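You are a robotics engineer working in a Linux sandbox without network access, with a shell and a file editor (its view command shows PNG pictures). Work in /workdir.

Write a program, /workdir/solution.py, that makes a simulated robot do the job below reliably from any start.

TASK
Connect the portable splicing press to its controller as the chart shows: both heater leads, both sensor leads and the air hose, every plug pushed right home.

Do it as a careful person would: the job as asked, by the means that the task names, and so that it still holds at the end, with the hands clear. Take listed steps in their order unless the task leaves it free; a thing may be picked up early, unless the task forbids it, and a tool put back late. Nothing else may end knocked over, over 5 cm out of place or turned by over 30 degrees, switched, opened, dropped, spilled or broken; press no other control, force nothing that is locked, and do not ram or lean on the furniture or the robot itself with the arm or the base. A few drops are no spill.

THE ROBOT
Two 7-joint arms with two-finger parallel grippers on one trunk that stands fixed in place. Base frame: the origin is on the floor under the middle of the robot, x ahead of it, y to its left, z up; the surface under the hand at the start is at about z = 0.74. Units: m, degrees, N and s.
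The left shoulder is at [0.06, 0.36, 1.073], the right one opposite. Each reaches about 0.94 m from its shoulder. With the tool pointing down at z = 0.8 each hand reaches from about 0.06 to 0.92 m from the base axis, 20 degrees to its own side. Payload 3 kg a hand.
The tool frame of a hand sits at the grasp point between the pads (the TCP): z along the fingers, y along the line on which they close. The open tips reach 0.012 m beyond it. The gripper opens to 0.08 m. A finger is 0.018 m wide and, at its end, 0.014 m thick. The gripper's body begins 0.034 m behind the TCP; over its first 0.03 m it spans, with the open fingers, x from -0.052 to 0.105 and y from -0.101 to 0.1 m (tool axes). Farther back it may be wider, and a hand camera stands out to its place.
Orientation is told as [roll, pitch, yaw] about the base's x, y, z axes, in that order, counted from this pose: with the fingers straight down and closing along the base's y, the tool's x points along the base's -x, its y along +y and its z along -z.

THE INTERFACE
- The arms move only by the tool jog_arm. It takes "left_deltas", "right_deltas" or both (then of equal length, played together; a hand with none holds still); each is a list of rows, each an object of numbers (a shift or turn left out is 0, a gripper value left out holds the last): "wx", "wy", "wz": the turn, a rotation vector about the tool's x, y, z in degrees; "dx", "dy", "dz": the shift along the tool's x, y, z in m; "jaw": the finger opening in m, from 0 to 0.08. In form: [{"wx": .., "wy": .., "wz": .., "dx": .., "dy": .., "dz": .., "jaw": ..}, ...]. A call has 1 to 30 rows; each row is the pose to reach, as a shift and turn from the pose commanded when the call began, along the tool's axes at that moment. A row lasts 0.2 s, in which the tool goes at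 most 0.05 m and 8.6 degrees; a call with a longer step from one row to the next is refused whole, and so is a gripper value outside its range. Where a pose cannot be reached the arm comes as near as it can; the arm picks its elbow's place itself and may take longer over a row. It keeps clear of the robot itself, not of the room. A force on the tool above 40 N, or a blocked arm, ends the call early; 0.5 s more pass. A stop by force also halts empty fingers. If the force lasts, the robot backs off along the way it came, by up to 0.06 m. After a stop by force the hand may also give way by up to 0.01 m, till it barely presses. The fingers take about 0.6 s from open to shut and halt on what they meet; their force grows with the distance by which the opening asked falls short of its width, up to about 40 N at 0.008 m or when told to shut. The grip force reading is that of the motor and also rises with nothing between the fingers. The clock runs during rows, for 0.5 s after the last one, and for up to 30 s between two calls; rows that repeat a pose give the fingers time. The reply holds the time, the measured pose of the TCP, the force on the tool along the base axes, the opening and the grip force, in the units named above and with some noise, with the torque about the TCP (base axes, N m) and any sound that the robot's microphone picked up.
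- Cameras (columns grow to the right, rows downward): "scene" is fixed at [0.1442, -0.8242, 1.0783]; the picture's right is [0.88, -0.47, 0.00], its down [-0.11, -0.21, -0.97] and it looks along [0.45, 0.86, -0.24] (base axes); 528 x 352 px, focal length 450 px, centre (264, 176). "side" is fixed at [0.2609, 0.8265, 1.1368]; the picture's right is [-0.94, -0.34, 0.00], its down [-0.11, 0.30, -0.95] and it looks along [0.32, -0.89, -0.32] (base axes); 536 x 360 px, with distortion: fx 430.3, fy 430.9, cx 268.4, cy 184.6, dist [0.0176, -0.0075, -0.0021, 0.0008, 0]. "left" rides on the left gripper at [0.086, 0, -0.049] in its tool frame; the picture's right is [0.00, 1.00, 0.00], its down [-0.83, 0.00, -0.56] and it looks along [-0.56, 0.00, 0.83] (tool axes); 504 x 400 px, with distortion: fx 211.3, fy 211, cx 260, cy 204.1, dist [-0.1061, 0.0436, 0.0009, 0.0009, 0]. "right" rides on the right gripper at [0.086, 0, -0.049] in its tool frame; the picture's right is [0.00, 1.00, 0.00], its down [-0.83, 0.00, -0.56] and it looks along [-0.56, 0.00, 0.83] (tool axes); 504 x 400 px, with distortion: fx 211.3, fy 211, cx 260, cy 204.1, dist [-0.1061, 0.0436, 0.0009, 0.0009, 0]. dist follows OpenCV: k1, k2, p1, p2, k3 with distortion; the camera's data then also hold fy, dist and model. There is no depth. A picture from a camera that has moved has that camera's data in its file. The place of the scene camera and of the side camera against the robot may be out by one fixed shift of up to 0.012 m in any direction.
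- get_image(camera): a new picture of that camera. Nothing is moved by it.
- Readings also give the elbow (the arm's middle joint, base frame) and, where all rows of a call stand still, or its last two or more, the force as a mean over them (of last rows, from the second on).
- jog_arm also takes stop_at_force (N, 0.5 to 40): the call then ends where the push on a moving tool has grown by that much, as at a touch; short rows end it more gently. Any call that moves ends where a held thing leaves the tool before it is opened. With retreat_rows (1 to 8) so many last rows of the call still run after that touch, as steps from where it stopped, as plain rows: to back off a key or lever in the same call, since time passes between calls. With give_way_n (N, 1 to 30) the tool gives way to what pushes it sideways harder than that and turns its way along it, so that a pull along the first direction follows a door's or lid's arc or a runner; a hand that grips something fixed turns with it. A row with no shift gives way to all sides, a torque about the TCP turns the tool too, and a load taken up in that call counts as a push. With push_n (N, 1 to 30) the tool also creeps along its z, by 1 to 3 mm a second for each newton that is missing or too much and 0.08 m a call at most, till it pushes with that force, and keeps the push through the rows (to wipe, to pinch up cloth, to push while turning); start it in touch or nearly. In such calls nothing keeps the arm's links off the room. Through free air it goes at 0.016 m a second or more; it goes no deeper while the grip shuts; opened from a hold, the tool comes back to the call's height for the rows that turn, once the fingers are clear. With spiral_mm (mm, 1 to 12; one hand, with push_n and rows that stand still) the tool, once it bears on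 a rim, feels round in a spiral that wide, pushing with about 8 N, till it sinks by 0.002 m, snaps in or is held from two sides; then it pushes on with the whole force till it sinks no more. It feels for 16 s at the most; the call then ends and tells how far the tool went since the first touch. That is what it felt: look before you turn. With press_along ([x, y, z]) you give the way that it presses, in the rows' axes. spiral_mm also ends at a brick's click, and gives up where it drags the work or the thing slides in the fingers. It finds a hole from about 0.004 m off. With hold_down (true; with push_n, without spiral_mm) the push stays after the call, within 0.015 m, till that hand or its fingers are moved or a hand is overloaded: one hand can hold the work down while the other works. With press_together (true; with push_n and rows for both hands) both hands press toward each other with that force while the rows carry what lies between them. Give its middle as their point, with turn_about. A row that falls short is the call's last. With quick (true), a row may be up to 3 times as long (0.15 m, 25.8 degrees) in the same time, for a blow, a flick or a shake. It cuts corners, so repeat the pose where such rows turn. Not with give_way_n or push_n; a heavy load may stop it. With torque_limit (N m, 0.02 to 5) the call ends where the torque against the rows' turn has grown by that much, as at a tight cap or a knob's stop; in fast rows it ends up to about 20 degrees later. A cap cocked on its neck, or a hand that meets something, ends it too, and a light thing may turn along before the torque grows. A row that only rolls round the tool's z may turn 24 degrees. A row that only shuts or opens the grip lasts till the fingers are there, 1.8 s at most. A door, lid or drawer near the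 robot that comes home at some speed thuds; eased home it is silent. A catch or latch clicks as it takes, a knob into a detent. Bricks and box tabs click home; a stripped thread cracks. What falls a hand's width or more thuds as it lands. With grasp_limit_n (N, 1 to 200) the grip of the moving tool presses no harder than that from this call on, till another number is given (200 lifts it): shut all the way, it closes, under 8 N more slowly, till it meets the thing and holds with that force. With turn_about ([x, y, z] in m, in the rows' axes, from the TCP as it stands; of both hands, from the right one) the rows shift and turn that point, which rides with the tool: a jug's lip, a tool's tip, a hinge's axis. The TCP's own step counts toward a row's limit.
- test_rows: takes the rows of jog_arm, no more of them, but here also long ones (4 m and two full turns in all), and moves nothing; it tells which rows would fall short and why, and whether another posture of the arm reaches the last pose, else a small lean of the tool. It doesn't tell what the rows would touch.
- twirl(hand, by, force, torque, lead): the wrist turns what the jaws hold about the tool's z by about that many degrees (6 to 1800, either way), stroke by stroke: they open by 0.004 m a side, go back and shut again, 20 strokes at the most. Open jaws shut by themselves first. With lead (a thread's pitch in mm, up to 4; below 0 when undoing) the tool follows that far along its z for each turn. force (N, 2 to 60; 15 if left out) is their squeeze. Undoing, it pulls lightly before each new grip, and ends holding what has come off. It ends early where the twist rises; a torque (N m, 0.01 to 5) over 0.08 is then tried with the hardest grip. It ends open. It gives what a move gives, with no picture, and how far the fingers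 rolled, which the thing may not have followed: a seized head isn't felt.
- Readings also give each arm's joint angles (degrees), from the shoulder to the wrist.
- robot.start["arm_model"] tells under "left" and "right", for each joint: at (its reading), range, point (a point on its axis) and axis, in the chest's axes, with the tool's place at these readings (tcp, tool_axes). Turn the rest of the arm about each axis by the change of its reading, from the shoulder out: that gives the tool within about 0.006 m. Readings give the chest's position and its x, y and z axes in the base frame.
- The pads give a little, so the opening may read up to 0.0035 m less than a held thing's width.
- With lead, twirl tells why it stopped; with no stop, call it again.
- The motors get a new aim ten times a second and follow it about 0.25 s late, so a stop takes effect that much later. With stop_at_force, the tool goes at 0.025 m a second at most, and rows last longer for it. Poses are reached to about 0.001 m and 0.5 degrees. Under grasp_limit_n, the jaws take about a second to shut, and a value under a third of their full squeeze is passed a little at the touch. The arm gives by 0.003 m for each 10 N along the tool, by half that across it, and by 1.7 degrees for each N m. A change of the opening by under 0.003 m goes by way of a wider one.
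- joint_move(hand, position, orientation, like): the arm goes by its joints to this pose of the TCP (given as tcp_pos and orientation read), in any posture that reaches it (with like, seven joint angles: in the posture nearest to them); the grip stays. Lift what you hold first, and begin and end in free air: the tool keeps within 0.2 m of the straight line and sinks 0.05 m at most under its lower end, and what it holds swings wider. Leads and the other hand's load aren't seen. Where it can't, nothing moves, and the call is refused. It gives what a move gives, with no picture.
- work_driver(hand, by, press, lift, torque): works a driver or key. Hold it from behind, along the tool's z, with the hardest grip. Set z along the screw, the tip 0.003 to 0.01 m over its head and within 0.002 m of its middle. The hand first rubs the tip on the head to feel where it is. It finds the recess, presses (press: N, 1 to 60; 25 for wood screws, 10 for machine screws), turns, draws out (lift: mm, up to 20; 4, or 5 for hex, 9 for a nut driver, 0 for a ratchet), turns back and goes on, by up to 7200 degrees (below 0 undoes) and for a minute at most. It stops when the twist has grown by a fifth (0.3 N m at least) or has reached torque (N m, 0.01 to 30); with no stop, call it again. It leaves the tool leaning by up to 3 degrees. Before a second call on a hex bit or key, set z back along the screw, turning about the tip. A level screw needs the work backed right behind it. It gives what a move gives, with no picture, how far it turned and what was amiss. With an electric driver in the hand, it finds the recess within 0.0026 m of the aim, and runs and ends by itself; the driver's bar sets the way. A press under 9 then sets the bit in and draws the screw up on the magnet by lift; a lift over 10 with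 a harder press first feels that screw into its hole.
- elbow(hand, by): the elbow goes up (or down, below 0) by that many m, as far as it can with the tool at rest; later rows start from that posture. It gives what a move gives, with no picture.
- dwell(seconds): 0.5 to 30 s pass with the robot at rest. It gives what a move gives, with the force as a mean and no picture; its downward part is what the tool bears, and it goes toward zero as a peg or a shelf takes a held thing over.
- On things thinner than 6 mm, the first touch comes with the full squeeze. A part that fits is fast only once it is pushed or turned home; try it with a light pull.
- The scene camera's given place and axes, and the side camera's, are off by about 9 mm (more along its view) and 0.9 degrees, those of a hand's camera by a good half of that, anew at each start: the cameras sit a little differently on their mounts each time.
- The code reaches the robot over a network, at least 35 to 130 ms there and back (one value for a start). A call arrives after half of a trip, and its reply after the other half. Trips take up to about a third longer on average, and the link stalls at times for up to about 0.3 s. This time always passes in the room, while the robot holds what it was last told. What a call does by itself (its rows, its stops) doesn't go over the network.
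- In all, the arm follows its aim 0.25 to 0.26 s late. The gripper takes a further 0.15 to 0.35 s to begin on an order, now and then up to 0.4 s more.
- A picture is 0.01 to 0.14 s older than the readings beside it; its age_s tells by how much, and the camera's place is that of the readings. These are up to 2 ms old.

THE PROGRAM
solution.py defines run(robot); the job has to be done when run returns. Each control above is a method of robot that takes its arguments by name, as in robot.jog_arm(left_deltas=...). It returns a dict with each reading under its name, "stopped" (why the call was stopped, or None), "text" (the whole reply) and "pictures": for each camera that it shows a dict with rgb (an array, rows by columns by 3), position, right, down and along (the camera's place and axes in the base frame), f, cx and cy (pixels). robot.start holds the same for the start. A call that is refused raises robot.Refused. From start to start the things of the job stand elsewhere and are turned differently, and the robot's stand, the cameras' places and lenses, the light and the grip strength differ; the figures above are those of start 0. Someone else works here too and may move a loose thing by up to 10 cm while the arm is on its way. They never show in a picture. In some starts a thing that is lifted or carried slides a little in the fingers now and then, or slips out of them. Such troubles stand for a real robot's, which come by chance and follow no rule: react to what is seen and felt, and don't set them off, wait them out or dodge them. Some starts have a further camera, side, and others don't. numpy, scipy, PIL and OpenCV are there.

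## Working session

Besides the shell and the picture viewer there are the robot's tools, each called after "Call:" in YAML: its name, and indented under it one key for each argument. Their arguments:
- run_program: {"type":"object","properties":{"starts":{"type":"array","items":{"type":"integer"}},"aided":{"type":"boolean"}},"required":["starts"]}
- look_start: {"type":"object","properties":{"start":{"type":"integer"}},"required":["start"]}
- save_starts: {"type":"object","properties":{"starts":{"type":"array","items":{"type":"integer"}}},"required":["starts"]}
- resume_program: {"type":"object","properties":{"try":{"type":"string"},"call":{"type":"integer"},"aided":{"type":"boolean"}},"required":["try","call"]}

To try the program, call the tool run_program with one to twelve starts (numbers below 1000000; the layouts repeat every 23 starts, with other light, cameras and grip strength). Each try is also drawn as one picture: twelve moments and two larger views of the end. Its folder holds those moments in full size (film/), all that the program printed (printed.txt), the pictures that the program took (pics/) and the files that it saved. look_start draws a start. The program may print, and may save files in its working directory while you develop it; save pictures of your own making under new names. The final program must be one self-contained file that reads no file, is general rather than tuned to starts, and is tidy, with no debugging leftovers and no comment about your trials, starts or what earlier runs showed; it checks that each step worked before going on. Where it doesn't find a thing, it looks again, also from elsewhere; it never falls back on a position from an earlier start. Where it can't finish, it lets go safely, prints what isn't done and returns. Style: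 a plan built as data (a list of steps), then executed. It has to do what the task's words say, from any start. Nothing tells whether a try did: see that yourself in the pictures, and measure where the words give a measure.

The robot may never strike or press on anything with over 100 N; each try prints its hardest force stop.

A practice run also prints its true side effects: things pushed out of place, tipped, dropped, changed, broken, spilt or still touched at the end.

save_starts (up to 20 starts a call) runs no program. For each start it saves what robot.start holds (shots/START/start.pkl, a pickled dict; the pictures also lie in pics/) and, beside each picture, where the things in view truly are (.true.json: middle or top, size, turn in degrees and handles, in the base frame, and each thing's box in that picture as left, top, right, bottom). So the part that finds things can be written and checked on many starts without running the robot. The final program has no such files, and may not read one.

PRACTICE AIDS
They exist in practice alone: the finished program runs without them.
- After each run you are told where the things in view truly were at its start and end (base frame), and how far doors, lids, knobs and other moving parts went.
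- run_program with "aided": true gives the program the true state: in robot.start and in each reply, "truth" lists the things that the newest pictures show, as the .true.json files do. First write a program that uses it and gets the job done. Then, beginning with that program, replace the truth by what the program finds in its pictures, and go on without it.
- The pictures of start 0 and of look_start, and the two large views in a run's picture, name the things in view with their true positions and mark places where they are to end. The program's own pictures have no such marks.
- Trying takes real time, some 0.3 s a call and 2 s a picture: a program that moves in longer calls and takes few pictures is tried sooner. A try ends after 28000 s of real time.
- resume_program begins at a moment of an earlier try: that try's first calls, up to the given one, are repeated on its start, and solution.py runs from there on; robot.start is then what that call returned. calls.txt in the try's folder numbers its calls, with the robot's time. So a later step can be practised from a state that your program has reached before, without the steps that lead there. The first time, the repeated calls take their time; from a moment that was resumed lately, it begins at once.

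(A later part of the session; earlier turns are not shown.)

View /workdir/v/a.png

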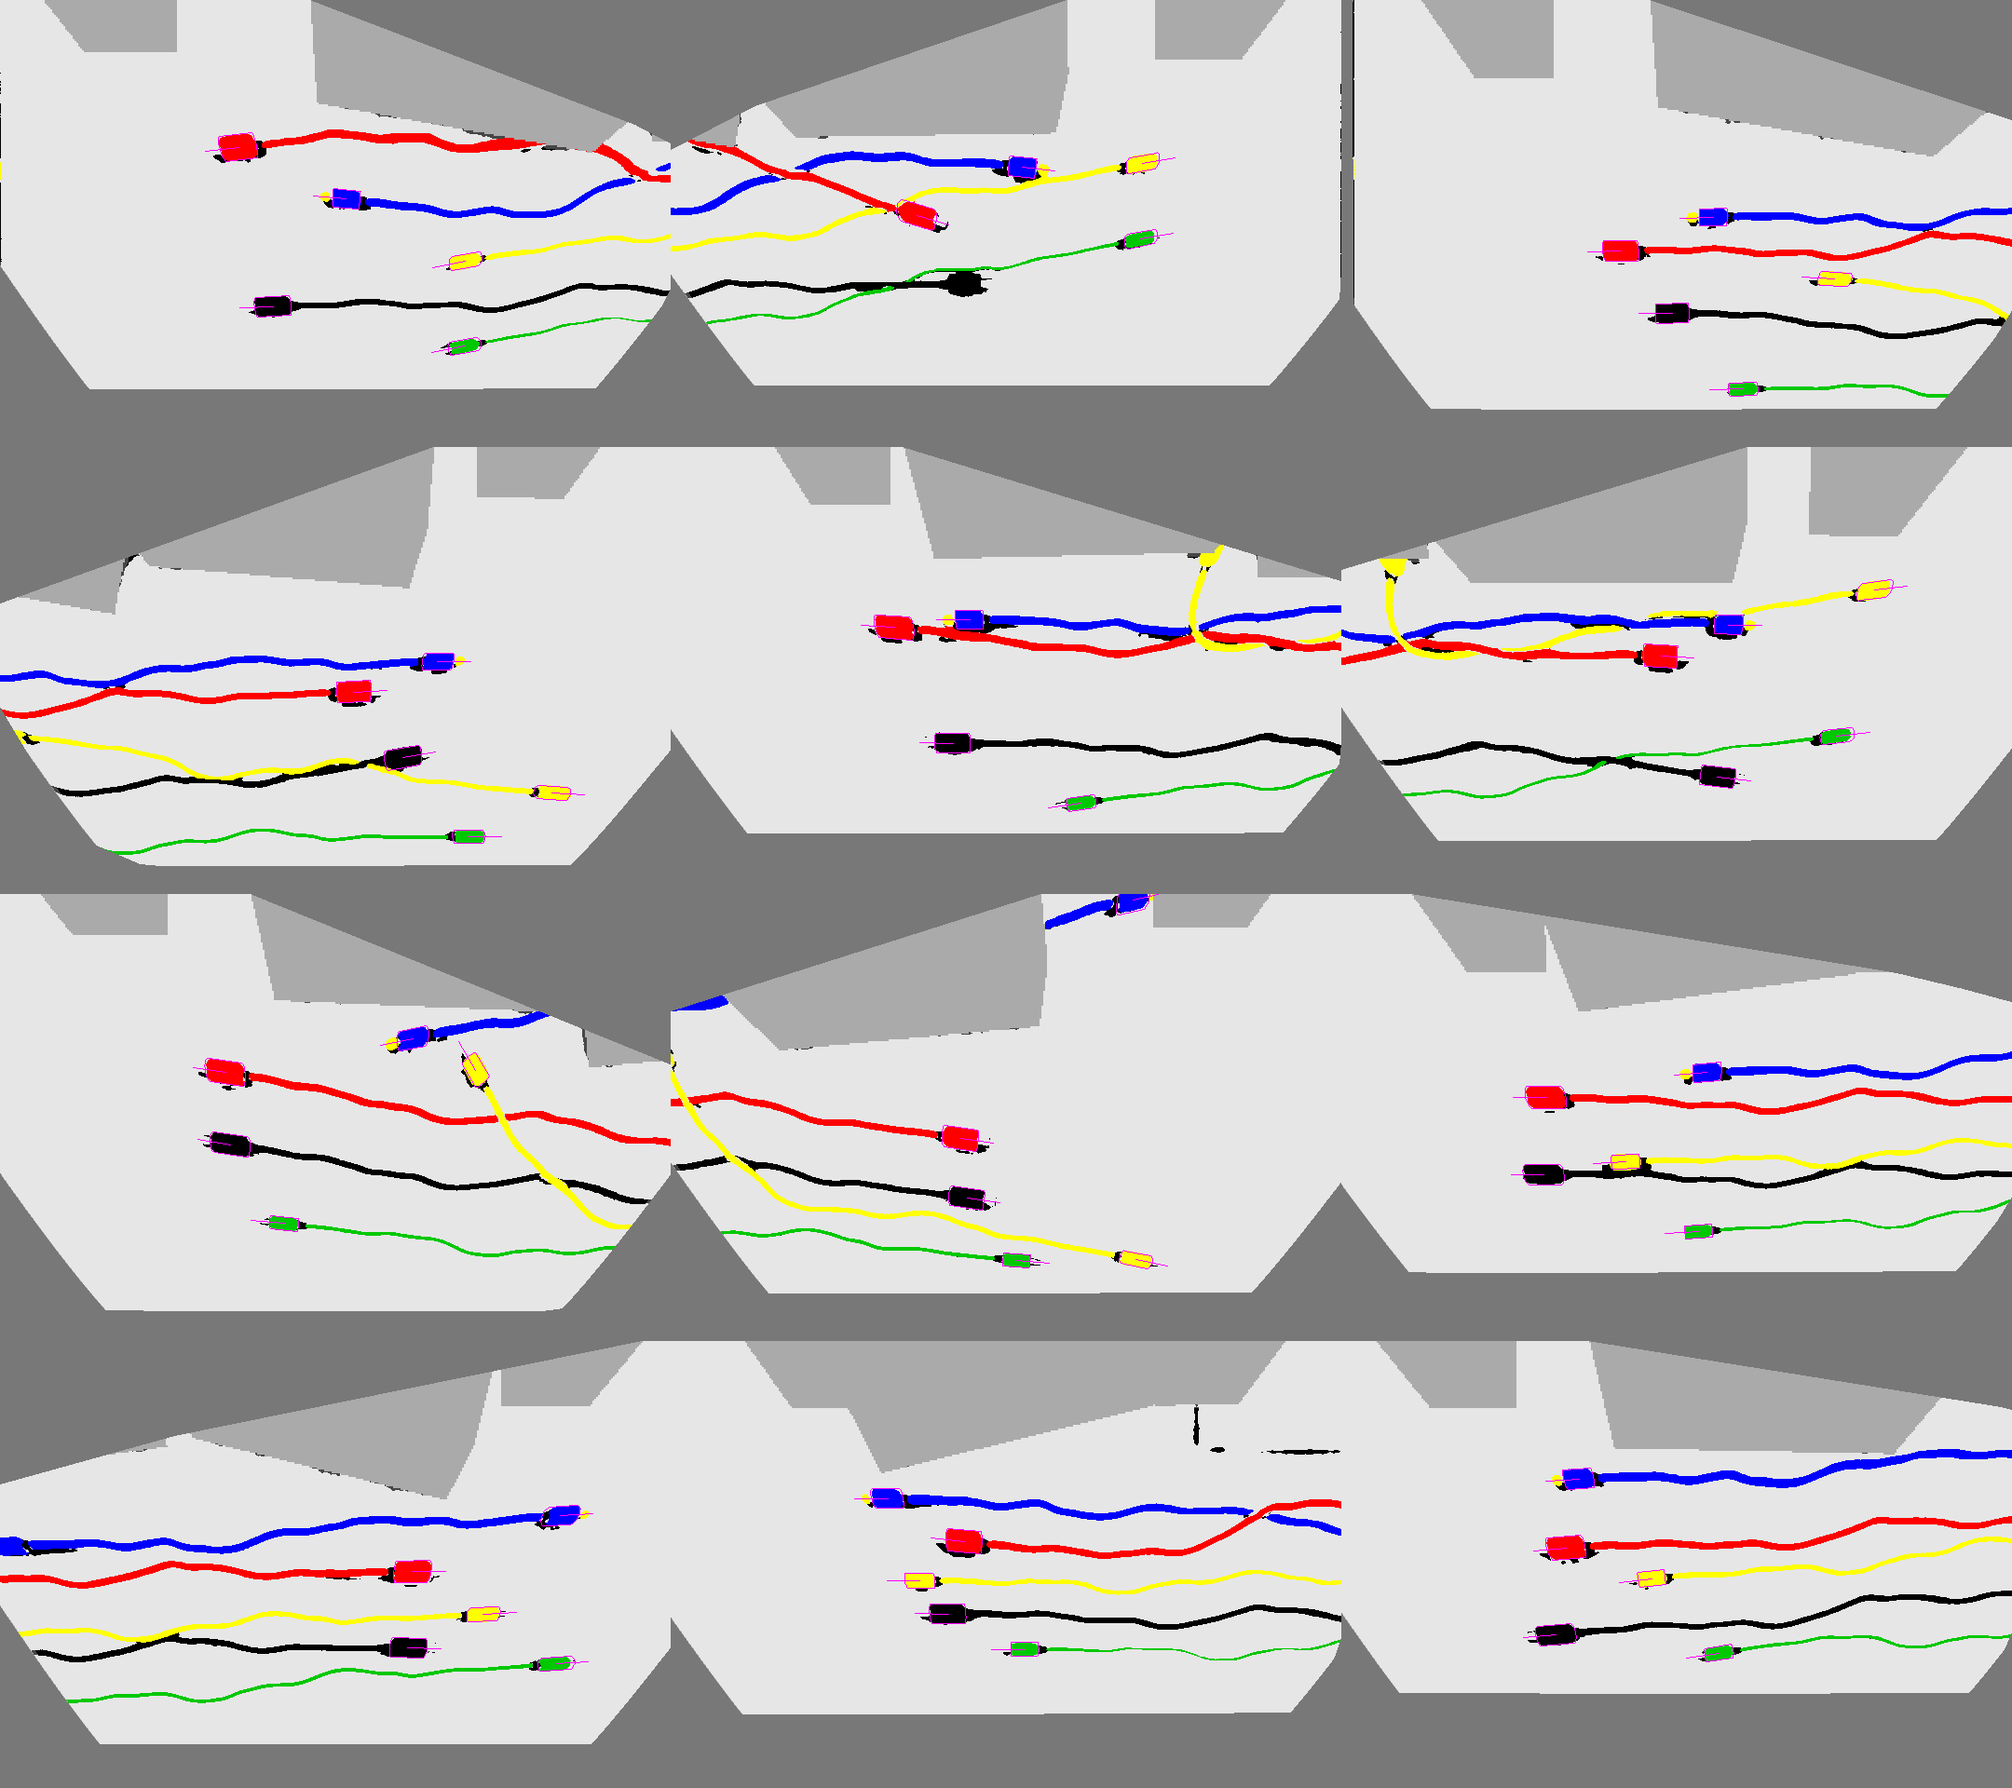

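```bash
cd /workdir && ls && wc -l src/*.py && cat src/p0_head.py src/p1_cam.py
```

```text
a.py
ba0.py
cal0.pkl
cals.pkl
dev.py
ikt.py
mk_collect.py
mk_truth.py
pics
rs.sh
runs
sh.py
shots
solution.py
src
start0
t_cal.py
t_mach.py
t_plug.py
tl.py
truth_all.pkl
v
   97 src/base.py
   16 src/e1.py
   23 src/e2.py
   32 src/e3.py
   36 src/e4.py
   45 src/e5.py
   29 src/e6.py
  184 src/p0_head.py
  194 src/p1_cam.py
  133 src/p2_plug.py
  128 src/p3_arm.py
   43 src/x_collect.py
  960 total
"""Connect the splicing press to its controller: five leads, ten plugs."""
import re
from dataclasses import dataclass, field, replace

import cv2
import numpy as np
from scipy.optimize import least_squares
from scipy.spatial.transform import Rotation

UP = np.array([0.0, 0.0, 1.0])
BENCH_Z = 0.74


# ---------------------------------------------------------------- the equipment

@dataclass(frozen=True)
class Lead:
    """A lead and the plug at either end of it; lengths in m."""
    socket: str
    hue: float
    radius: float
    barrel: float
    pin_radius: float
    cord_radius: float


PIN, BOOT, CORD = 0.013, 0.010, 0.54

CHART = {
    "red": Lead("upper heat", 2, 0.010, 0.034, 0.0065, 0.0035),
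    "black": Lead("lower heat", None, 0.010, 0.034, 0.0065, 0.0035),
    "blue": Lead("air", 216, 0.008, 0.028, 0.0045, 0.0035),
    "green": Lead("upper sensor", 140, 0.007, 0.028, 0.0032, 0.0022),
    "yellow": Lead("lower sensor", 50, 0.007, 0.028, 0.0032, 0.0022),
}

# A machine's frame: x away from the robot, y to the left, z up, origin on the bench under AIR.
SOCKETS = {
    "press": {"upper heat": (0, 0.105, 0.100), "lower heat": (0, 0.055, 0.045), "air": (0, 0, 0.140),
              "upper sensor": (0, -0.055, 0.100), "lower sensor": (0, -0.105, 0.045)},
    "controller": {"upper heat": (0, 0.104, 0.0618), "lower heat": (0, 0.052, 0.0618), "air": (0, 0, 0.0618),
                   "upper sensor": (0, -0.052, 0.0618), "lower sensor": (0, -0.104, 0.0618)},
}
INWARD = {"press": (1.0, 0, 0), "controller": (0, 0, -1.0)}
BLOCKS = {
    "press": [((0.0005, -0.150, 0), (0.121, 0.150, 0.157))],
    "controller": [((-0.048, -0.140, 0), (0.092, 0.140, 0.061)), ((0.053, -0.140, 0), (0.092, 0.140, 0.132))],
}
HAND_FOR = {"press": "left", "controller": "right"}


# ---------------------------------------------------------------- geometry

def unit(v):
    v = np.asarray(v, float)
    return v / np.linalg.norm(v, axis=-1, keepdims=True)


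def turn(degrees):
    """Rotation matrix of a rotation vector."""
    return Rotation.from_rotvec(np.asarray(degrees, float), degrees=True).as_matrix()


def turn_of(matrix):
    return Rotation.from_matrix(matrix).as_rotvec(degrees=True)


def axes(z, x):
    """Frame with this z axis and its x axis as near to x as can be."""
    z = unit(z)
    x = unit(np.asarray(x, float) - np.dot(x, z) * z)
    return np.column_stack([x, np.cross(z, x), z])


def heading(degrees):
    return np.array([np.cos(np.radians(degrees)), np.sin(np.radians(degrees)), 0.0])


def bearing(v):
    return float(np.degrees(np.arctan2(v[1], v[0])))


def distance(a, b):
    return float(np.linalg.norm(np.asarray(a) - b))


@dataclass
class Pose:
    position: np.ndarray
    frame: np.ndarray

    def shifted(self, by):
        return Pose(self.position + by, self.frame)

    def raised_to(self, z):
        return self.shifted(UP * max(z - self.position[2], 0.0))

    def world(self, local):
        return np.asarray(local, float) @ self.frame.T + self.position

    def local(self, points):
        return (np.asarray(points) - self.position) @ self.frame

    def steps_to(self, other, shift, degrees):
        move, twist = other.position - self.position, turn_of(other.frame @ self.frame.T)
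        count = int(max(1, np.ceil(np.linalg.norm(move) / shift), np.ceil(np.linalg.norm(twist) / degrees)))
        return [Pose(self.position + move * k / count, turn(twist * k / count) @ self.frame) for k in range(1, count + 1)]


@dataclass
class Box:
    pose: Pose
    low: tuple
    high: tuple

    def gap(self, points):
        """Distance of each point from the box, below zero inside it."""
        local = self.pose.local(points)
        out = np.maximum(np.array(self.low) - local, local - self.high)
        return np.linalg.norm(np.maximum(out, 0), axis=-1) + np.minimum(out.max(axis=-1), 0)

    def hides(self, eye, points):
        start = self.pose.local(eye)
        way = self.pose.local(points) - start + 1e-9
        a, b = (self.low - start) / way, (self.high - start) / way
        enters, leaves = np.minimum(a, b).max(axis=-1), np.maximum(a, b).min(axis=-1)
        return (enters < np.minimum(leaves, 1)) & (leaves > 0)


def standing(position, yaw):
    return Pose(np.asarray(position, float), turn(UP * yaw))


@dataclass
class Machine:
    name: str
    origin: np.ndarray
    yaw: float

    @property
    def pose(self):
        return standing(self.origin, self.yaw)

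    @property
    def inward(self):
        return self.pose.frame @ INWARD[self.name]

    def socket(self, colour):
        return self.pose.world(SOCKETS[self.name][CHART[colour].socket])

    def face_axes(self):
        left = heading(self.yaw + 90)
        return left, np.cross(self.inward, left)

    def boxes(self):
        return [Box(self.pose, low, high) for low, high in BLOCKS[self.name]]


@dataclass
class Plug:
    """The middle of a plug's barrel and the way its pin points."""
    colour: str
    middle: np.ndarray
    axis: np.ndarray

    @property
    def lead(self):
        return CHART[self.colour]

    @property
    def tip(self):
        return self.at(self.lead.barrel / 2 + PIN)

    @property
    def tail(self):
        return self.at(-self.lead.barrel / 2 - BOOT)

    def at(self, along):
        return self.middle + np.multiply.outer(along, self.axis)

    def rims(self):
        angles = np.linspace(0, 2 * np.pi, 24, endpoint=False)
        circle = np.c_[np.cos(angles), np.sin(angles), 0 * angles] @ axes(self.axis, [0.01, 0.02, 1]).T * self.lead.radius
        return np.vstack([self.at(end * self.lead.barrel / 2) + circle for end in (-1, 1)])

# ---------------------------------------------------------------- cameras

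class View:
    """A hand camera's picture; mount is the correction of its given place (m) and axes (degrees)."""

    def __init__(self, picture, hand, mount, fingers=()):
        self.picture, self.hand, self.fingers, self.rgb = picture, hand, list(fingers), picture["rgb"]
        given = axes(picture["along"], picture["right"])
        self.eye = np.array(picture["position"], float) + given @ mount[:3]
        self.frame = given @ turn(mount[3:])
        self.focal = np.array([picture["f"], picture.get("fy", picture["f"])], float)
        self.centre = np.array([picture["cx"], picture["cy"]], float)
        self.dist = np.array(picture.get("dist", np.zeros(5)), float)

    def remounted(self, mount):
        return View(self.picture, self.hand, mount, self.fingers)

    def project(self, points):
        """Pixels of points in the base frame; far outside the picture for those behind the lens."""
        c = (np.asarray(points, float) - self.eye) @ self.frame
        depth = np.maximum(c[..., 2], 1e-3)
        x, y = np.clip(c[..., 0] / depth, -4, 4), np.clip(c[..., 1] / depth, -4, 4)
        k1, k2, p1, p2, k3 = self.dist
        r = x * x + y * y
        bounded = np.minimum(r, 3.0)
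        gain = 1 + bounded * (k1 + bounded * (k2 + bounded * k3))
        bent = np.stack([x * gain + 2 * p1 * x * y + p2 * (r + 2 * x * x),
                         y * gain + p1 * (r + 2 * y * y) + 2 * p2 * x * y], axis=-1)
        return bent * self.focal + self.centre

    def rays(self, pixels):
        matrix = np.array([[self.focal[0], 0, self.centre[0]], [0, self.focal[1], self.centre[1]], [0, 0, 1]])
        flat = cv2.undistortPointsIter(np.asarray(pixels, float).reshape(-1, 1, 2), matrix, self.dist, None, None,
                                       (cv2.TERM_CRITERIA_COUNT, 30, 0)).reshape(-1, 2)
        return unit(np.c_[flat, np.ones(len(flat))] @ self.frame.T)

    def at_height(self, pixels, z):
        rays = self.rays(pixels)
        return self.eye + rays * ((z - self.eye[2]) / np.minimum(rays[:, 2], -1e-3))[:, None]

    def sample(self, image, pixels, blend=cv2.INTER_LINEAR):
        pixels = pixels.astype(np.float32)
        return cv2.remap(image, pixels[..., 0], pixels[..., 1], blend)

    def shows(self, pixels, border=3):
        height, width = self.rgb.shape[:2]
        return ((pixels >= border) & (pixels < [width - border, height - border])).all(axis=-1)


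def plane_grid(middle, across, down, columns, rows, pitch):
    a, b = np.meshgrid((np.arange(columns) - (columns - 1) / 2) * pitch, (np.arange(rows) - (rows - 1) / 2) * pitch)
    return middle + a[..., None] * across + b[..., None] * down


# ---------------------------------------------------------------- finding the machines

def socket_template(name, colour, pitch, blur):
    """A socket on its panel: dark hole, bright ring, grey flange with four bright screws. The blur is a
    covariance in the panel's plane."""
    half, fine = int(0.014 / pitch), 3
    line = np.arange(-(half + 6) * fine, (half + 6) * fine + 1) * pitch / fine
    x, y = np.meshgrid(line, line)
    r = np.hypot(x, y)
    face = np.where(r < CHART[colour].pin_radius + 0.0002, 0.1, np.where(r < 0.0097, 1.0, 0.42))
    face[np.hypot(abs(x) - 0.0103, abs(y) - 0.0103) < 0.0012] = 0.9
    face[np.maximum(abs(x), abs(y)) > 0.013] = 1.05 if name == "controller" else 0.3 if colour == "blue" else 0.8
    u, v = np.meshgrid(*[2 * np.pi * np.fft.fftfreq(len(line), pitch / fine)] * 2)
    spread = blur + np.eye(2) * pitch ** 2 / 12
    soft = np.fft.ifft2(np.fft.fft2(face) * np.exp(-(spread[0, 0] * u * u + 2 * spread[0, 1] * u * v + spread[1, 1] * v * v) / 2))
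    return soft.real[6 * fine:-6 * fine:fine, 6 * fine:-6 * fine:fine].astype(np.float32)


def match_socket(view, machine, colour, reach):
    """Pixel and match score of one socket, searched within reach of where it should be."""
    pitch, middle = 0.0007, machine.socket(colour)
    if not view.shows(view.project(middle), 8):
        return None, 0.0
    across, down = machine.face_axes()
    scale = (view.project(middle + 0.001 * np.array([across, down])) - view.project(middle)) / 0.001
    template = socket_template(machine.name, colour, pitch, 0.8 ** 2 * np.linalg.inv(scale @ scale.T + np.eye(2)))
    size = len(template) + 2 * int(reach / pitch)
    grid = plane_grid(middle, across, down, size, size, pitch)
    patch = view.sample(view.rgb, view.project(grid), cv2.INTER_CUBIC).astype(np.float32).mean(axis=2)
    scores = cv2.matchTemplate(patch, template, cv2.TM_CCOEFF_NORMED)
    j, i = np.unravel_index(scores.argmax(), scores.shape)
    if min(i, j) == 0 or max(i, j) == len(scores) - 1:
        return None, 0.0

    def summit(before, top, after):
        return 0.5 * (before - after) / min(before - 2 * top + after, -1e-9) - (len(scores) - 1) / 2

    shift = (i + summit(*scores[j, i - 1:i + 2])) * across + (j + summit(*scores[j - 1:j + 2, i])) * down
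    return view.project(middle + pitch * shift), float(scores[j, i])


def match_sockets(view, machine, reach):
    """The sockets that show clearly, as {colour: pixel}."""
    found = {colour: match_socket(view, machine, colour, reach) for colour in CHART}
    return {colour: pixel for colour, (pixel, score) in found.items() if score > 0.75}


def socket_candidates(view, name, bench):
    """Pixels of everything that looks like a socket of this machine, with match scores."""
    pitch, grey, found = 0.0013, view.rgb.astype(np.float32).mean(axis=2), []
    if name == "press":
        planes = [(np.array([x, view.eye[1], bench + 0.09]), np.cross(UP, heading(yaw)), UP, 700, 260)
                  for x in np.arange(0.56, 0.9, 0.07) for yaw in (-14, 0, 14) if x > view.eye[0] + 0.06]
    else:
        planes = [(np.array([0.75, view.eye[1], bench + 0.061]), heading(90), heading(0), 700, 400)]
    templates = [socket_template(name, colour, pitch, np.diag([0.0012, 0.0018]) ** 2) for colour in ("red", "blue", "green")]
    for middle, across, down, columns, rows in planes:
        pixels = view.project(plane_grid(middle, across, down, columns, rows, pitch))
        flat = view.sample(grey, pixels)
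        flat += np.random.default_rng(0).normal(0, 2, flat.shape).astype(np.float32)
        scores = np.max([cv2.matchTemplate(flat, template, cv2.TM_CCOEFF_NORMED) for template in templates], axis=0)
        half = (rows - len(scores)) // 2
        for j, i in np.argwhere((scores > 0.5) & (scores == cv2.dilate(scores, np.ones((9, 9))))):
            found.append((float(scores[j, i]), pixels[j + half, i + half]))
    kept = []
    for score, pixel in sorted(found, key=lambda f: -f[0]):
        if len(kept) < 30 and all(distance(pixel, other) > 4 for _, other in kept):
            kept.append((score, pixel))
    return np.array([k[0] for k in kept]), np.array([k[1] for k in kept])


def place_machine(view, guess, pixels, free_height):
    """The machine's place that best explains these socket pixels, and the worst miss in pixels."""
    def moved(x):
        return Machine(guess.name, guess.origin + np.r_[x[:2], x[3] * free_height] / 1000, guess.yaw + x[2])

    def misses(x):
        return np.concatenate([view.project(moved(x).socket(c)) - p for c, p in pixels.items()] + [x * 0.003])

    fit = least_squares(misses, np.zeros(4), diff_step=None)
    return moved(fit.x), float(abs(fit.fun[:-4]).max())


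def find_machine(view, name, bench, needed=5):
    """Search a whole picture for the machine's pattern of sockets."""
    scores, pixels = socket_candidates(view, name, bench)
    if len(scores) < needed:
        return None
    layout = np.array(list(SOCKETS[name].values()), float)
    spots = [view.at_height(pixels, bench + z) for z in layout[:, 2]]
    guesses = []
    for i, j in ((0, 4), (0, 3), (1, 4), (1, 3), (0, 2), (2, 4), (0, 1), (1, 2), (2, 3), (3, 4)):
        span = spots[i][:, None] - spots[j][None]
        length = layout[i, 1] - layout[j, 1]
        fits = (abs(np.linalg.norm(span[..., :2], axis=2) - length) < 0.008 + 0.07 * length) & (span[..., 1] > 0.7 * length)
        for a, b in np.argwhere(fits):
            yaw = bearing(span[a, b]) - 90
            origin = (spots[i][a] + spots[j][b]) / 2 - turn(UP * yaw) @ (layout[i] + layout[j]) / 2
            guess = Machine(name, origin, yaw)
            apart = np.linalg.norm(view.project(guess.pose.world(layout))[:, None] - pixels, axis=2)
            guesses.append(((scores * np.exp(-(apart / 5) ** 2)).max(axis=1).sum(), guess))
    best, best_score = None, 0.0
    for _, machine in sorted(guesses, key=lambda g: -g[0])[:8]:
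        for reach in (0.012, 0.004):
            seen = match_sockets(view, machine, reach)
            if len(seen) < 2:
                break
            machine, miss = place_machine(view, machine, seen, True)
        if len(seen) >= needed and miss < 1.5 and abs(machine.origin[2] - bench) < 0.04:
            score = sum(match_socket(view, machine, colour, 0.003)[1] for colour in seen)
            if score > best_score:
                best, best_score = machine, score
    return best


def calibrate(sightings, machines):
    """Fit both camera mounts, the bench height and the machines' places to all socket sightings."""
    hands, names = ("left", "right"), list(machines)

    def unpack(x):
        mounts = {hand: x[6 * k:6 * k + 6] * [1e-3, 1e-3, 1e-3, 0.1, 0.1, 0.1] for k, hand in enumerate(hands)}
        placed = {}
        for k, name in enumerate(names):
            dx, dy, yaw = x[13 + 3 * k:16 + 3 * k]
            origin = np.r_[machines[name].origin[:2] + [dx / 1000, dy / 1000], BENCH_Z + x[12] / 1000]
            placed[name] = Machine(name, origin, machines[name].yaw + yaw)
        return mounts, placed

    def misses(x):
        mounts, placed = unpack(x)
        rows = [x[:13] * 0.015, x[13:] * 1e-4]
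        for view, name, pixels in sightings:
            seen = view.remounted(mounts[view.hand]).project([placed[name].socket(c) for c in pixels])
            rows.append((seen - list(pixels.values())).ravel())
        return np.concatenate(rows)

    fit = least_squares(misses, np.zeros(13 + 3 * len(names)), loss="soft_l1", f_scale=0.4)
    return *unpack(fit.x), float(np.median(abs(fit.fun[len(fit.x):])))
```

```bash
cd /workdir && cat src/p2_plug.py src/p3_arm.py
```

```text
# ---------------------------------------------------------------- finding the leads

def disc(radius):
    return cv2.getStructuringElement(cv2.MORPH_ELLIPSE, (2 * int(round(radius)) + 1,) * 2)


def distance_from(mask, pitch):
    return cv2.distanceTransform((~mask).astype(np.uint8), cv2.DIST_L2, 5) * pitch


class BenchMap:
    """A view redrawn from straight above at the height of the cords, with a mask for each lead.
    Columns run along x, rows along y."""

    def __init__(self, view, middle, size, pitch, bench, obstacles):
        self.view, self.pitch, self.bench = view, pitch, bench
        grid = plane_grid(np.r_[middle[:2], bench + 0.0035], heading(0), heading(90),
                          int(size[0] / pitch), int(size[1] / pitch), pitch)
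        self.corner, pixels = grid[0, 0], view.project(grid)
        hidden = np.any([box.hides(view.eye, grid[::2, ::2]) for box in obstacles + view.fingers], axis=0)
        self.seen = view.shows(pixels) & ~np.kron(hidden, np.ones((2, 2), bool))[:len(grid), :grid.shape[1]]
        if self.seen.sum() * pitch ** 2 < 0.002:
            raise Trouble("the bench is out of sight")
        rgb = view.sample(cv2.GaussianBlur(view.rgb.astype(np.float32), (0, 0), 0.4), pixels, cv2.INTER_CUBIC)
        shown = rgb[self.seen][::7]
        white = np.median(shown[shown.min(axis=1) >= np.percentile(shown.min(axis=1), 60)], axis=0)
        hue, saturation, value = cv2.split(cv2.cvtColor(np.maximum(rgb / white, 1e-3), cv2.COLOR_RGB2HSV))
        light = cv2.morphologyEx(value * self.seen, cv2.MORPH_CLOSE, np.ones((int(0.04 / pitch),) * 2))
        light = np.clip(cv2.blur(light, (int(0.01 / pitch),) * 2), 0.6, 1.05)
        bare = cv2.morphologyEx((self.seen & (saturation < 0.2) & (value > 0.55)).astype(np.uint8), cv2.MORPH_OPEN,
                                np.ones((int(0.012 / pitch),) * 2))
        self.top = np.zeros_like(bare)
        cv2.fillConvexPoly(self.top, cv2.convexHull(cv2.findNonZero(bare)), 1)
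        self.top = self.top.astype(bool)
        usable = self.seen & self.top
        self.masks = {colour: usable & (saturation > 0.32) & (value > 0.25) & (abs((hue - lead.hue + 180) % 360 - 180) < 20)
                      for colour, lead in CHART.items() if lead.hue is not None}
        self.dark = usable & (saturation <= 0.32) & (value < 0.6 * light)
        self.masks["black"] = self.dark & (distance_from(~self.seen, pitch) > 0.004)

    def cells(self, points):
        """Where points of the room show in the map, as (column, row)."""
        way = np.asarray(points) - self.view.eye
        flat = self.view.eye + way * ((self.corner[2] - self.view.eye[2]) / np.minimum(way[..., 2:], -1e-3))
        return (flat - self.corner)[..., :2] / self.pitch

    def spots(self, cells, height):
        """The points at this height over the bench that show at these cells."""
        way = self.corner + np.insert(np.asarray(cells, float) * self.pitch, 2, 0, axis=-1) - self.view.eye
        return self.view.eye + way * ((self.bench + height - self.view.eye[2]) / way[..., 2:])

    def read(self, layer, points):
        cells = np.clip(np.round(self.cells(points)).astype(int), 0, np.array(layer.shape[::-1]) - 1)
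        return layer[cells[..., 1], cells[..., 0]]

    def silhouette(self, plug):
        cells = self.cells(plug.rims())
        return cells[cv2.convexHull(cells.astype(np.float32), returnPoints=False)[:, 0]]

    def likeness(self, plug):
        """How well a barrel in this place fills its colour's mask and leaves the surroundings empty."""
        hull = self.silhouette(plug)
        first = np.maximum(hull.min(axis=0) - 0.004 / self.pitch, 0).astype(int)
        last = np.maximum(hull.max(axis=0) + 0.004 / self.pitch, 0).astype(int)
        window = self.masks[plug.colour][first[1]:last[1], first[0]:last[0]]
        if min(window.shape) < 2:
            return 0.0
        drawn = cv2.fillConvexPoly(np.zeros(window.shape, np.uint8), np.round((hull - first) * 16).astype(np.int32), 1, shift=4)
        around = cv2.dilate(drawn, disc(0.004 / self.pitch)) > drawn
        return float(window[drawn > 0].sum() / max(cv2.contourArea(hull.astype(np.float32)), drawn.sum(), 1)
                     - window[around].sum() / max(around.sum(), 1))

    def cord_end(self, plug):
        """How much the plug's rear looks like a black boot with a cord behind it."""
        boot = self.read(self.dark, plug.tail + np.outer([0.001, 0.003, 0.005], plug.axis)).mean()
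        fan = np.array([heading(bearing(plug.axis) + 180 + a) for a in range(-40, 41, 4)])
        level = np.r_[plug.tail[:2], (plug.tail[2] + self.corner[2]) / 2]
        cord = np.mean([self.read(self.masks[plug.colour], level + far * fan).max() for far in (0.008, 0.013, 0.018)])
        return float(boot + cord)

    def edge(self, plug):
        """Outline points of the colour's mask near the barrel."""
        contours = cv2.findContours(self.masks[plug.colour].astype(np.uint8), cv2.RETR_LIST, cv2.CHAIN_APPROX_NONE)[0]
        points = np.vstack([np.zeros((0, 1, 2)), *contours])[:, 0]
        points = points[abs(outside(self.silhouette(plug), points)) < 0.004 / self.pitch]
        return points[distance_from(~self.seen, self.pitch)[points[:, 1].astype(int), points[:, 0].astype(int)] > 0.002]

    def plugs(self, colour):
        """Every plug of this colour, the likeliest first."""
        lead, found = CHART[colour], []
        filled = cv2.morphologyEx(self.masks[colour].astype(np.uint8), cv2.MORPH_CLOSE, disc(0.001 / self.pitch))
        thick = cv2.morphologyEx(filled, cv2.MORPH_OPEN, disc(0.7 * lead.radius / self.pitch))
        _, _, sizes, centres = cv2.connectedComponentsWithStats(thick)
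        for size, centre in zip(sizes[1:, 4], centres[1:]):
            if not 0.5 < size * self.pitch ** 2 / (2 * lead.radius * lead.barrel) < 5:
                continue
            middle = self.spots(centre, lead.radius)
            plug = fit_plug([self], max((Plug(colour, middle, heading(a)) for a in range(0, 180, 15)), key=self.likeness))
            plug = max(plug, replace(plug, axis=-plug.axis), key=self.cord_end)
            if self.likeness(plug) > 0.55 and self.cord_end(plug) > 0.6:
                found.append(plug)
        return sorted(found, key=lambda plug: -self.likeness(plug))


def outside(hull, points):
    """How far points lie outside a convex outline, below zero inside it."""
    sides = unit(np.roll(hull, -1, axis=0) - hull)
    normals = sides[:, ::-1] * [1, -1]
    return (points @ normals.T - (hull * normals).sum(axis=1)).max(axis=1)


def fit_plug(maps, guess, flat=True):
    """Fit the barrel's outline to the edges in these maps; flat keeps it lying on the bench."""
    def moved(x):
        rise, pitch = (0, 0) if flat else x[3:5]
        middle = np.r_[guess.middle[:2] + x[:2] / 1000, maps[0].bench + guess.lead.radius + rise / 1000]
        return Plug(guess.colour, middle, unit(heading(bearing(guess.axis) + x[2]) + UP * np.radians(pitch)))

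    def misses(x, edges):
        plug, rows = moved(x), [x * np.r_[0.01, 0.01, 0.01, 0.1, 0.05, np.ones(len(maps))]]
        for k, (top, edge) in enumerate(zip(maps, edges)):
            pixel = distance(top.view.eye, plug.middle) / top.view.focal[0] / top.pitch
            rows.append(outside(top.silhouette(plug), edge) / pixel - x[5 + k])
        return np.concatenate(rows)

    x = np.zeros(5 + len(maps))
    for scale in (1.0, 0.4):
        edges = [top.edge(moved(x)) for top in maps]
        x = least_squares(lambda y: misses(y - 100, edges), x + 100, loss="cauchy", f_scale=scale, diff_step=1e-4,
                          max_nfev=25).x - 100
    return moved(x)


# ---------------------------------------------------------------- the hand's shape

LEVEL = np.diag([-1.0, 1.0, -1.0])
CAMERA = Pose(np.array([0.086, 0, -0.049]), axes([-0.5624, 0, 0.8269], [0, 1, 0]))
OPEN = 0.08


def outline(low, high, step=0.008):
    """Points along the edges of a box."""
    lines = [np.linspace(a, b, int(np.ceil((b - a) / step)) + 1) for a, b in zip(low, high)]
    points = np.stack(np.meshgrid(*lines), axis=-1).reshape(-1, 3)
    return points[(np.isclose(points, low) | np.isclose(points, high)).sum(axis=1) >= 2]


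HAND_BODY = np.vstack([
    outline((-0.020, -0.101, -0.050), (0.020, 0.101, -0.034)),
    outline((-0.026, -0.103, -0.075), (0.026, 0.103, -0.060), 0.015),
    outline((-0.032, -0.104, -0.100), (0.032, 0.104, -0.088), 0.015),
    outline((-0.052, -0.020, -0.080), (-0.028, 0.020, -0.044)),
    outline((0.075, -0.014, -0.070), (0.100, 0.014, -0.044), 0.015),
    outline((-0.050, -0.050, -0.220), (0.050, 0.050, -0.110), 0.025)])
FINGER = np.vstack([outline((-0.009, 0, -0.008), (0.009, 0.014, 0.012), 0.02),
                    outline((-0.011, 0.008, -0.034), (0.011, 0.026, -0.022), 0.03)])


def hand_points(jaw):
    finger = FINGER + [0, jaw / 2, 0]
    return np.vstack([HAND_BODY, finger, finger * [1, -1, 1]])


def own_shadow(pose, jaw):
    """Boxes round the parts of the hand that its own camera sees."""
    boxes = [Box(pose, (-0.02, -0.2, -0.06), (0.03, 0.2, -0.029))]
    for side in (1, -1):
        for inner, outer, back, front in ((-0.004, 0.017, -0.014, 0.015), (0.003, 0.032, -0.04, -0.002)):
            low, high = sorted(side * (jaw / 2 + np.array([inner, outer])))
            boxes.append(Box(pose, (-0.012, low, back), (0.012, high, front)))
    return boxes


def grip_frame(pin, up, lean, camera_side):
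    """Tool axes that hold a plug from above, the fingers leaning towards its pin; the camera is on the
    pin's side (+1) or on the cord's side (-1)."""
    sin, cos = np.sin(np.radians(lean)), np.cos(np.radians(lean))
    return axes(pin * sin - up * cos, camera_side * (pin * cos + up * sin))


def viewpoint(target, azimuth, elevation, reach, roll=0.0):
    """Tool pose that puts the target in the middle of the hand camera's picture."""
    along = heading(azimuth) * np.cos(np.radians(elevation)) - UP * np.sin(np.radians(elevation))
    frame = axes(along, np.cross(UP, heading(azimuth))) @ turn([0, 0, roll]) @ CAMERA.frame.T
    return Pose(target - reach * along - frame @ CAMERA.position, frame)


# ---------------------------------------------------------------- the robot

class Trouble(Exception):
    """Something did not turn out as planned."""


class Link:
    """The robot's controls, its latest readings and everything it has heard."""

    def __init__(self, robot):
        self.robot, self.readings, self.sounds = robot, robot.start, []

    def call(self, control, **arguments):
        try:
            reply = getattr(self.robot, control)(**arguments)
        except self.robot.Refused as refusal:
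            raise Trouble(f"{control} was refused: {refusal}")
        if "left_tcp_pos" in reply:
            self.readings = reply
        for line in re.findall(r"heard: (.*)", reply["text"]):
            self.sounds += re.findall(r"[a-z]+", line)
        return reply


class Arm:
    def __init__(self, link, hand):
        self.link, self.hand, self.mount = link, hand, np.zeros(6)
        self.outward = 1 if hand == "left" else -1

    def reading(self, name):
        return np.array(self.link.readings[f"{self.hand}_{name}"], float)

    @property
    def pose(self):
        return Pose(self.reading("tcp_pos"),
                    Rotation.from_euler("xyz", self.reading("orientation"), degrees=True).as_matrix() @ LEVEL)

    @property
    def width(self):
        return float(self.reading("gripper_width"))

    def rows(self, poses, jaw=None):
        here, grip = self.pose, {} if jaw is None else {"jaw": float(jaw)}
        moves = [np.r_[here.local(pose.position), turn_of(here.frame.T @ pose.frame)] for pose in poses]
        return [dict(zip(("dx", "dy", "dz", "wx", "wy", "wz"), move.tolist()), **grip) for move in moves]

    def jog(self, rows, **options):
        """Play the rows; the answer tells why they were stopped, if they were."""
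        return self.link.call("jog_arm", **{f"{self.hand}_deltas": rows}, **options)["stopped"]

    def follow(self, *waypoints, jaw=None, step=0.04, rest=0, **options):
        poses = [self.pose]
        for waypoint in waypoints:
            poses += poses[-1].steps_to(waypoint, step, 8)
        poses = poses[1:] + poses[-1:] * rest
        for first in range(0, len(poses), 30):
            stopped = self.jog(self.rows(poses[first:first + 30], jaw), **options)
            if stopped:
                return stopped
        return None

    def settle(self, pose, within=0.0005):
        for _ in range(3):
            if distance(self.pose.position, pose.position) > within:
                self.follow(pose, rest=1)

    def set_jaw(self, jaw):
        self.jog([{"jaw": float(jaw)}] * 2)

    def look(self):
        picture = self.link.call("get_image", camera=self.hand)["pictures"][self.hand]
        return View(picture, self.hand, self.mount, own_shadow(self.pose, self.width))
```

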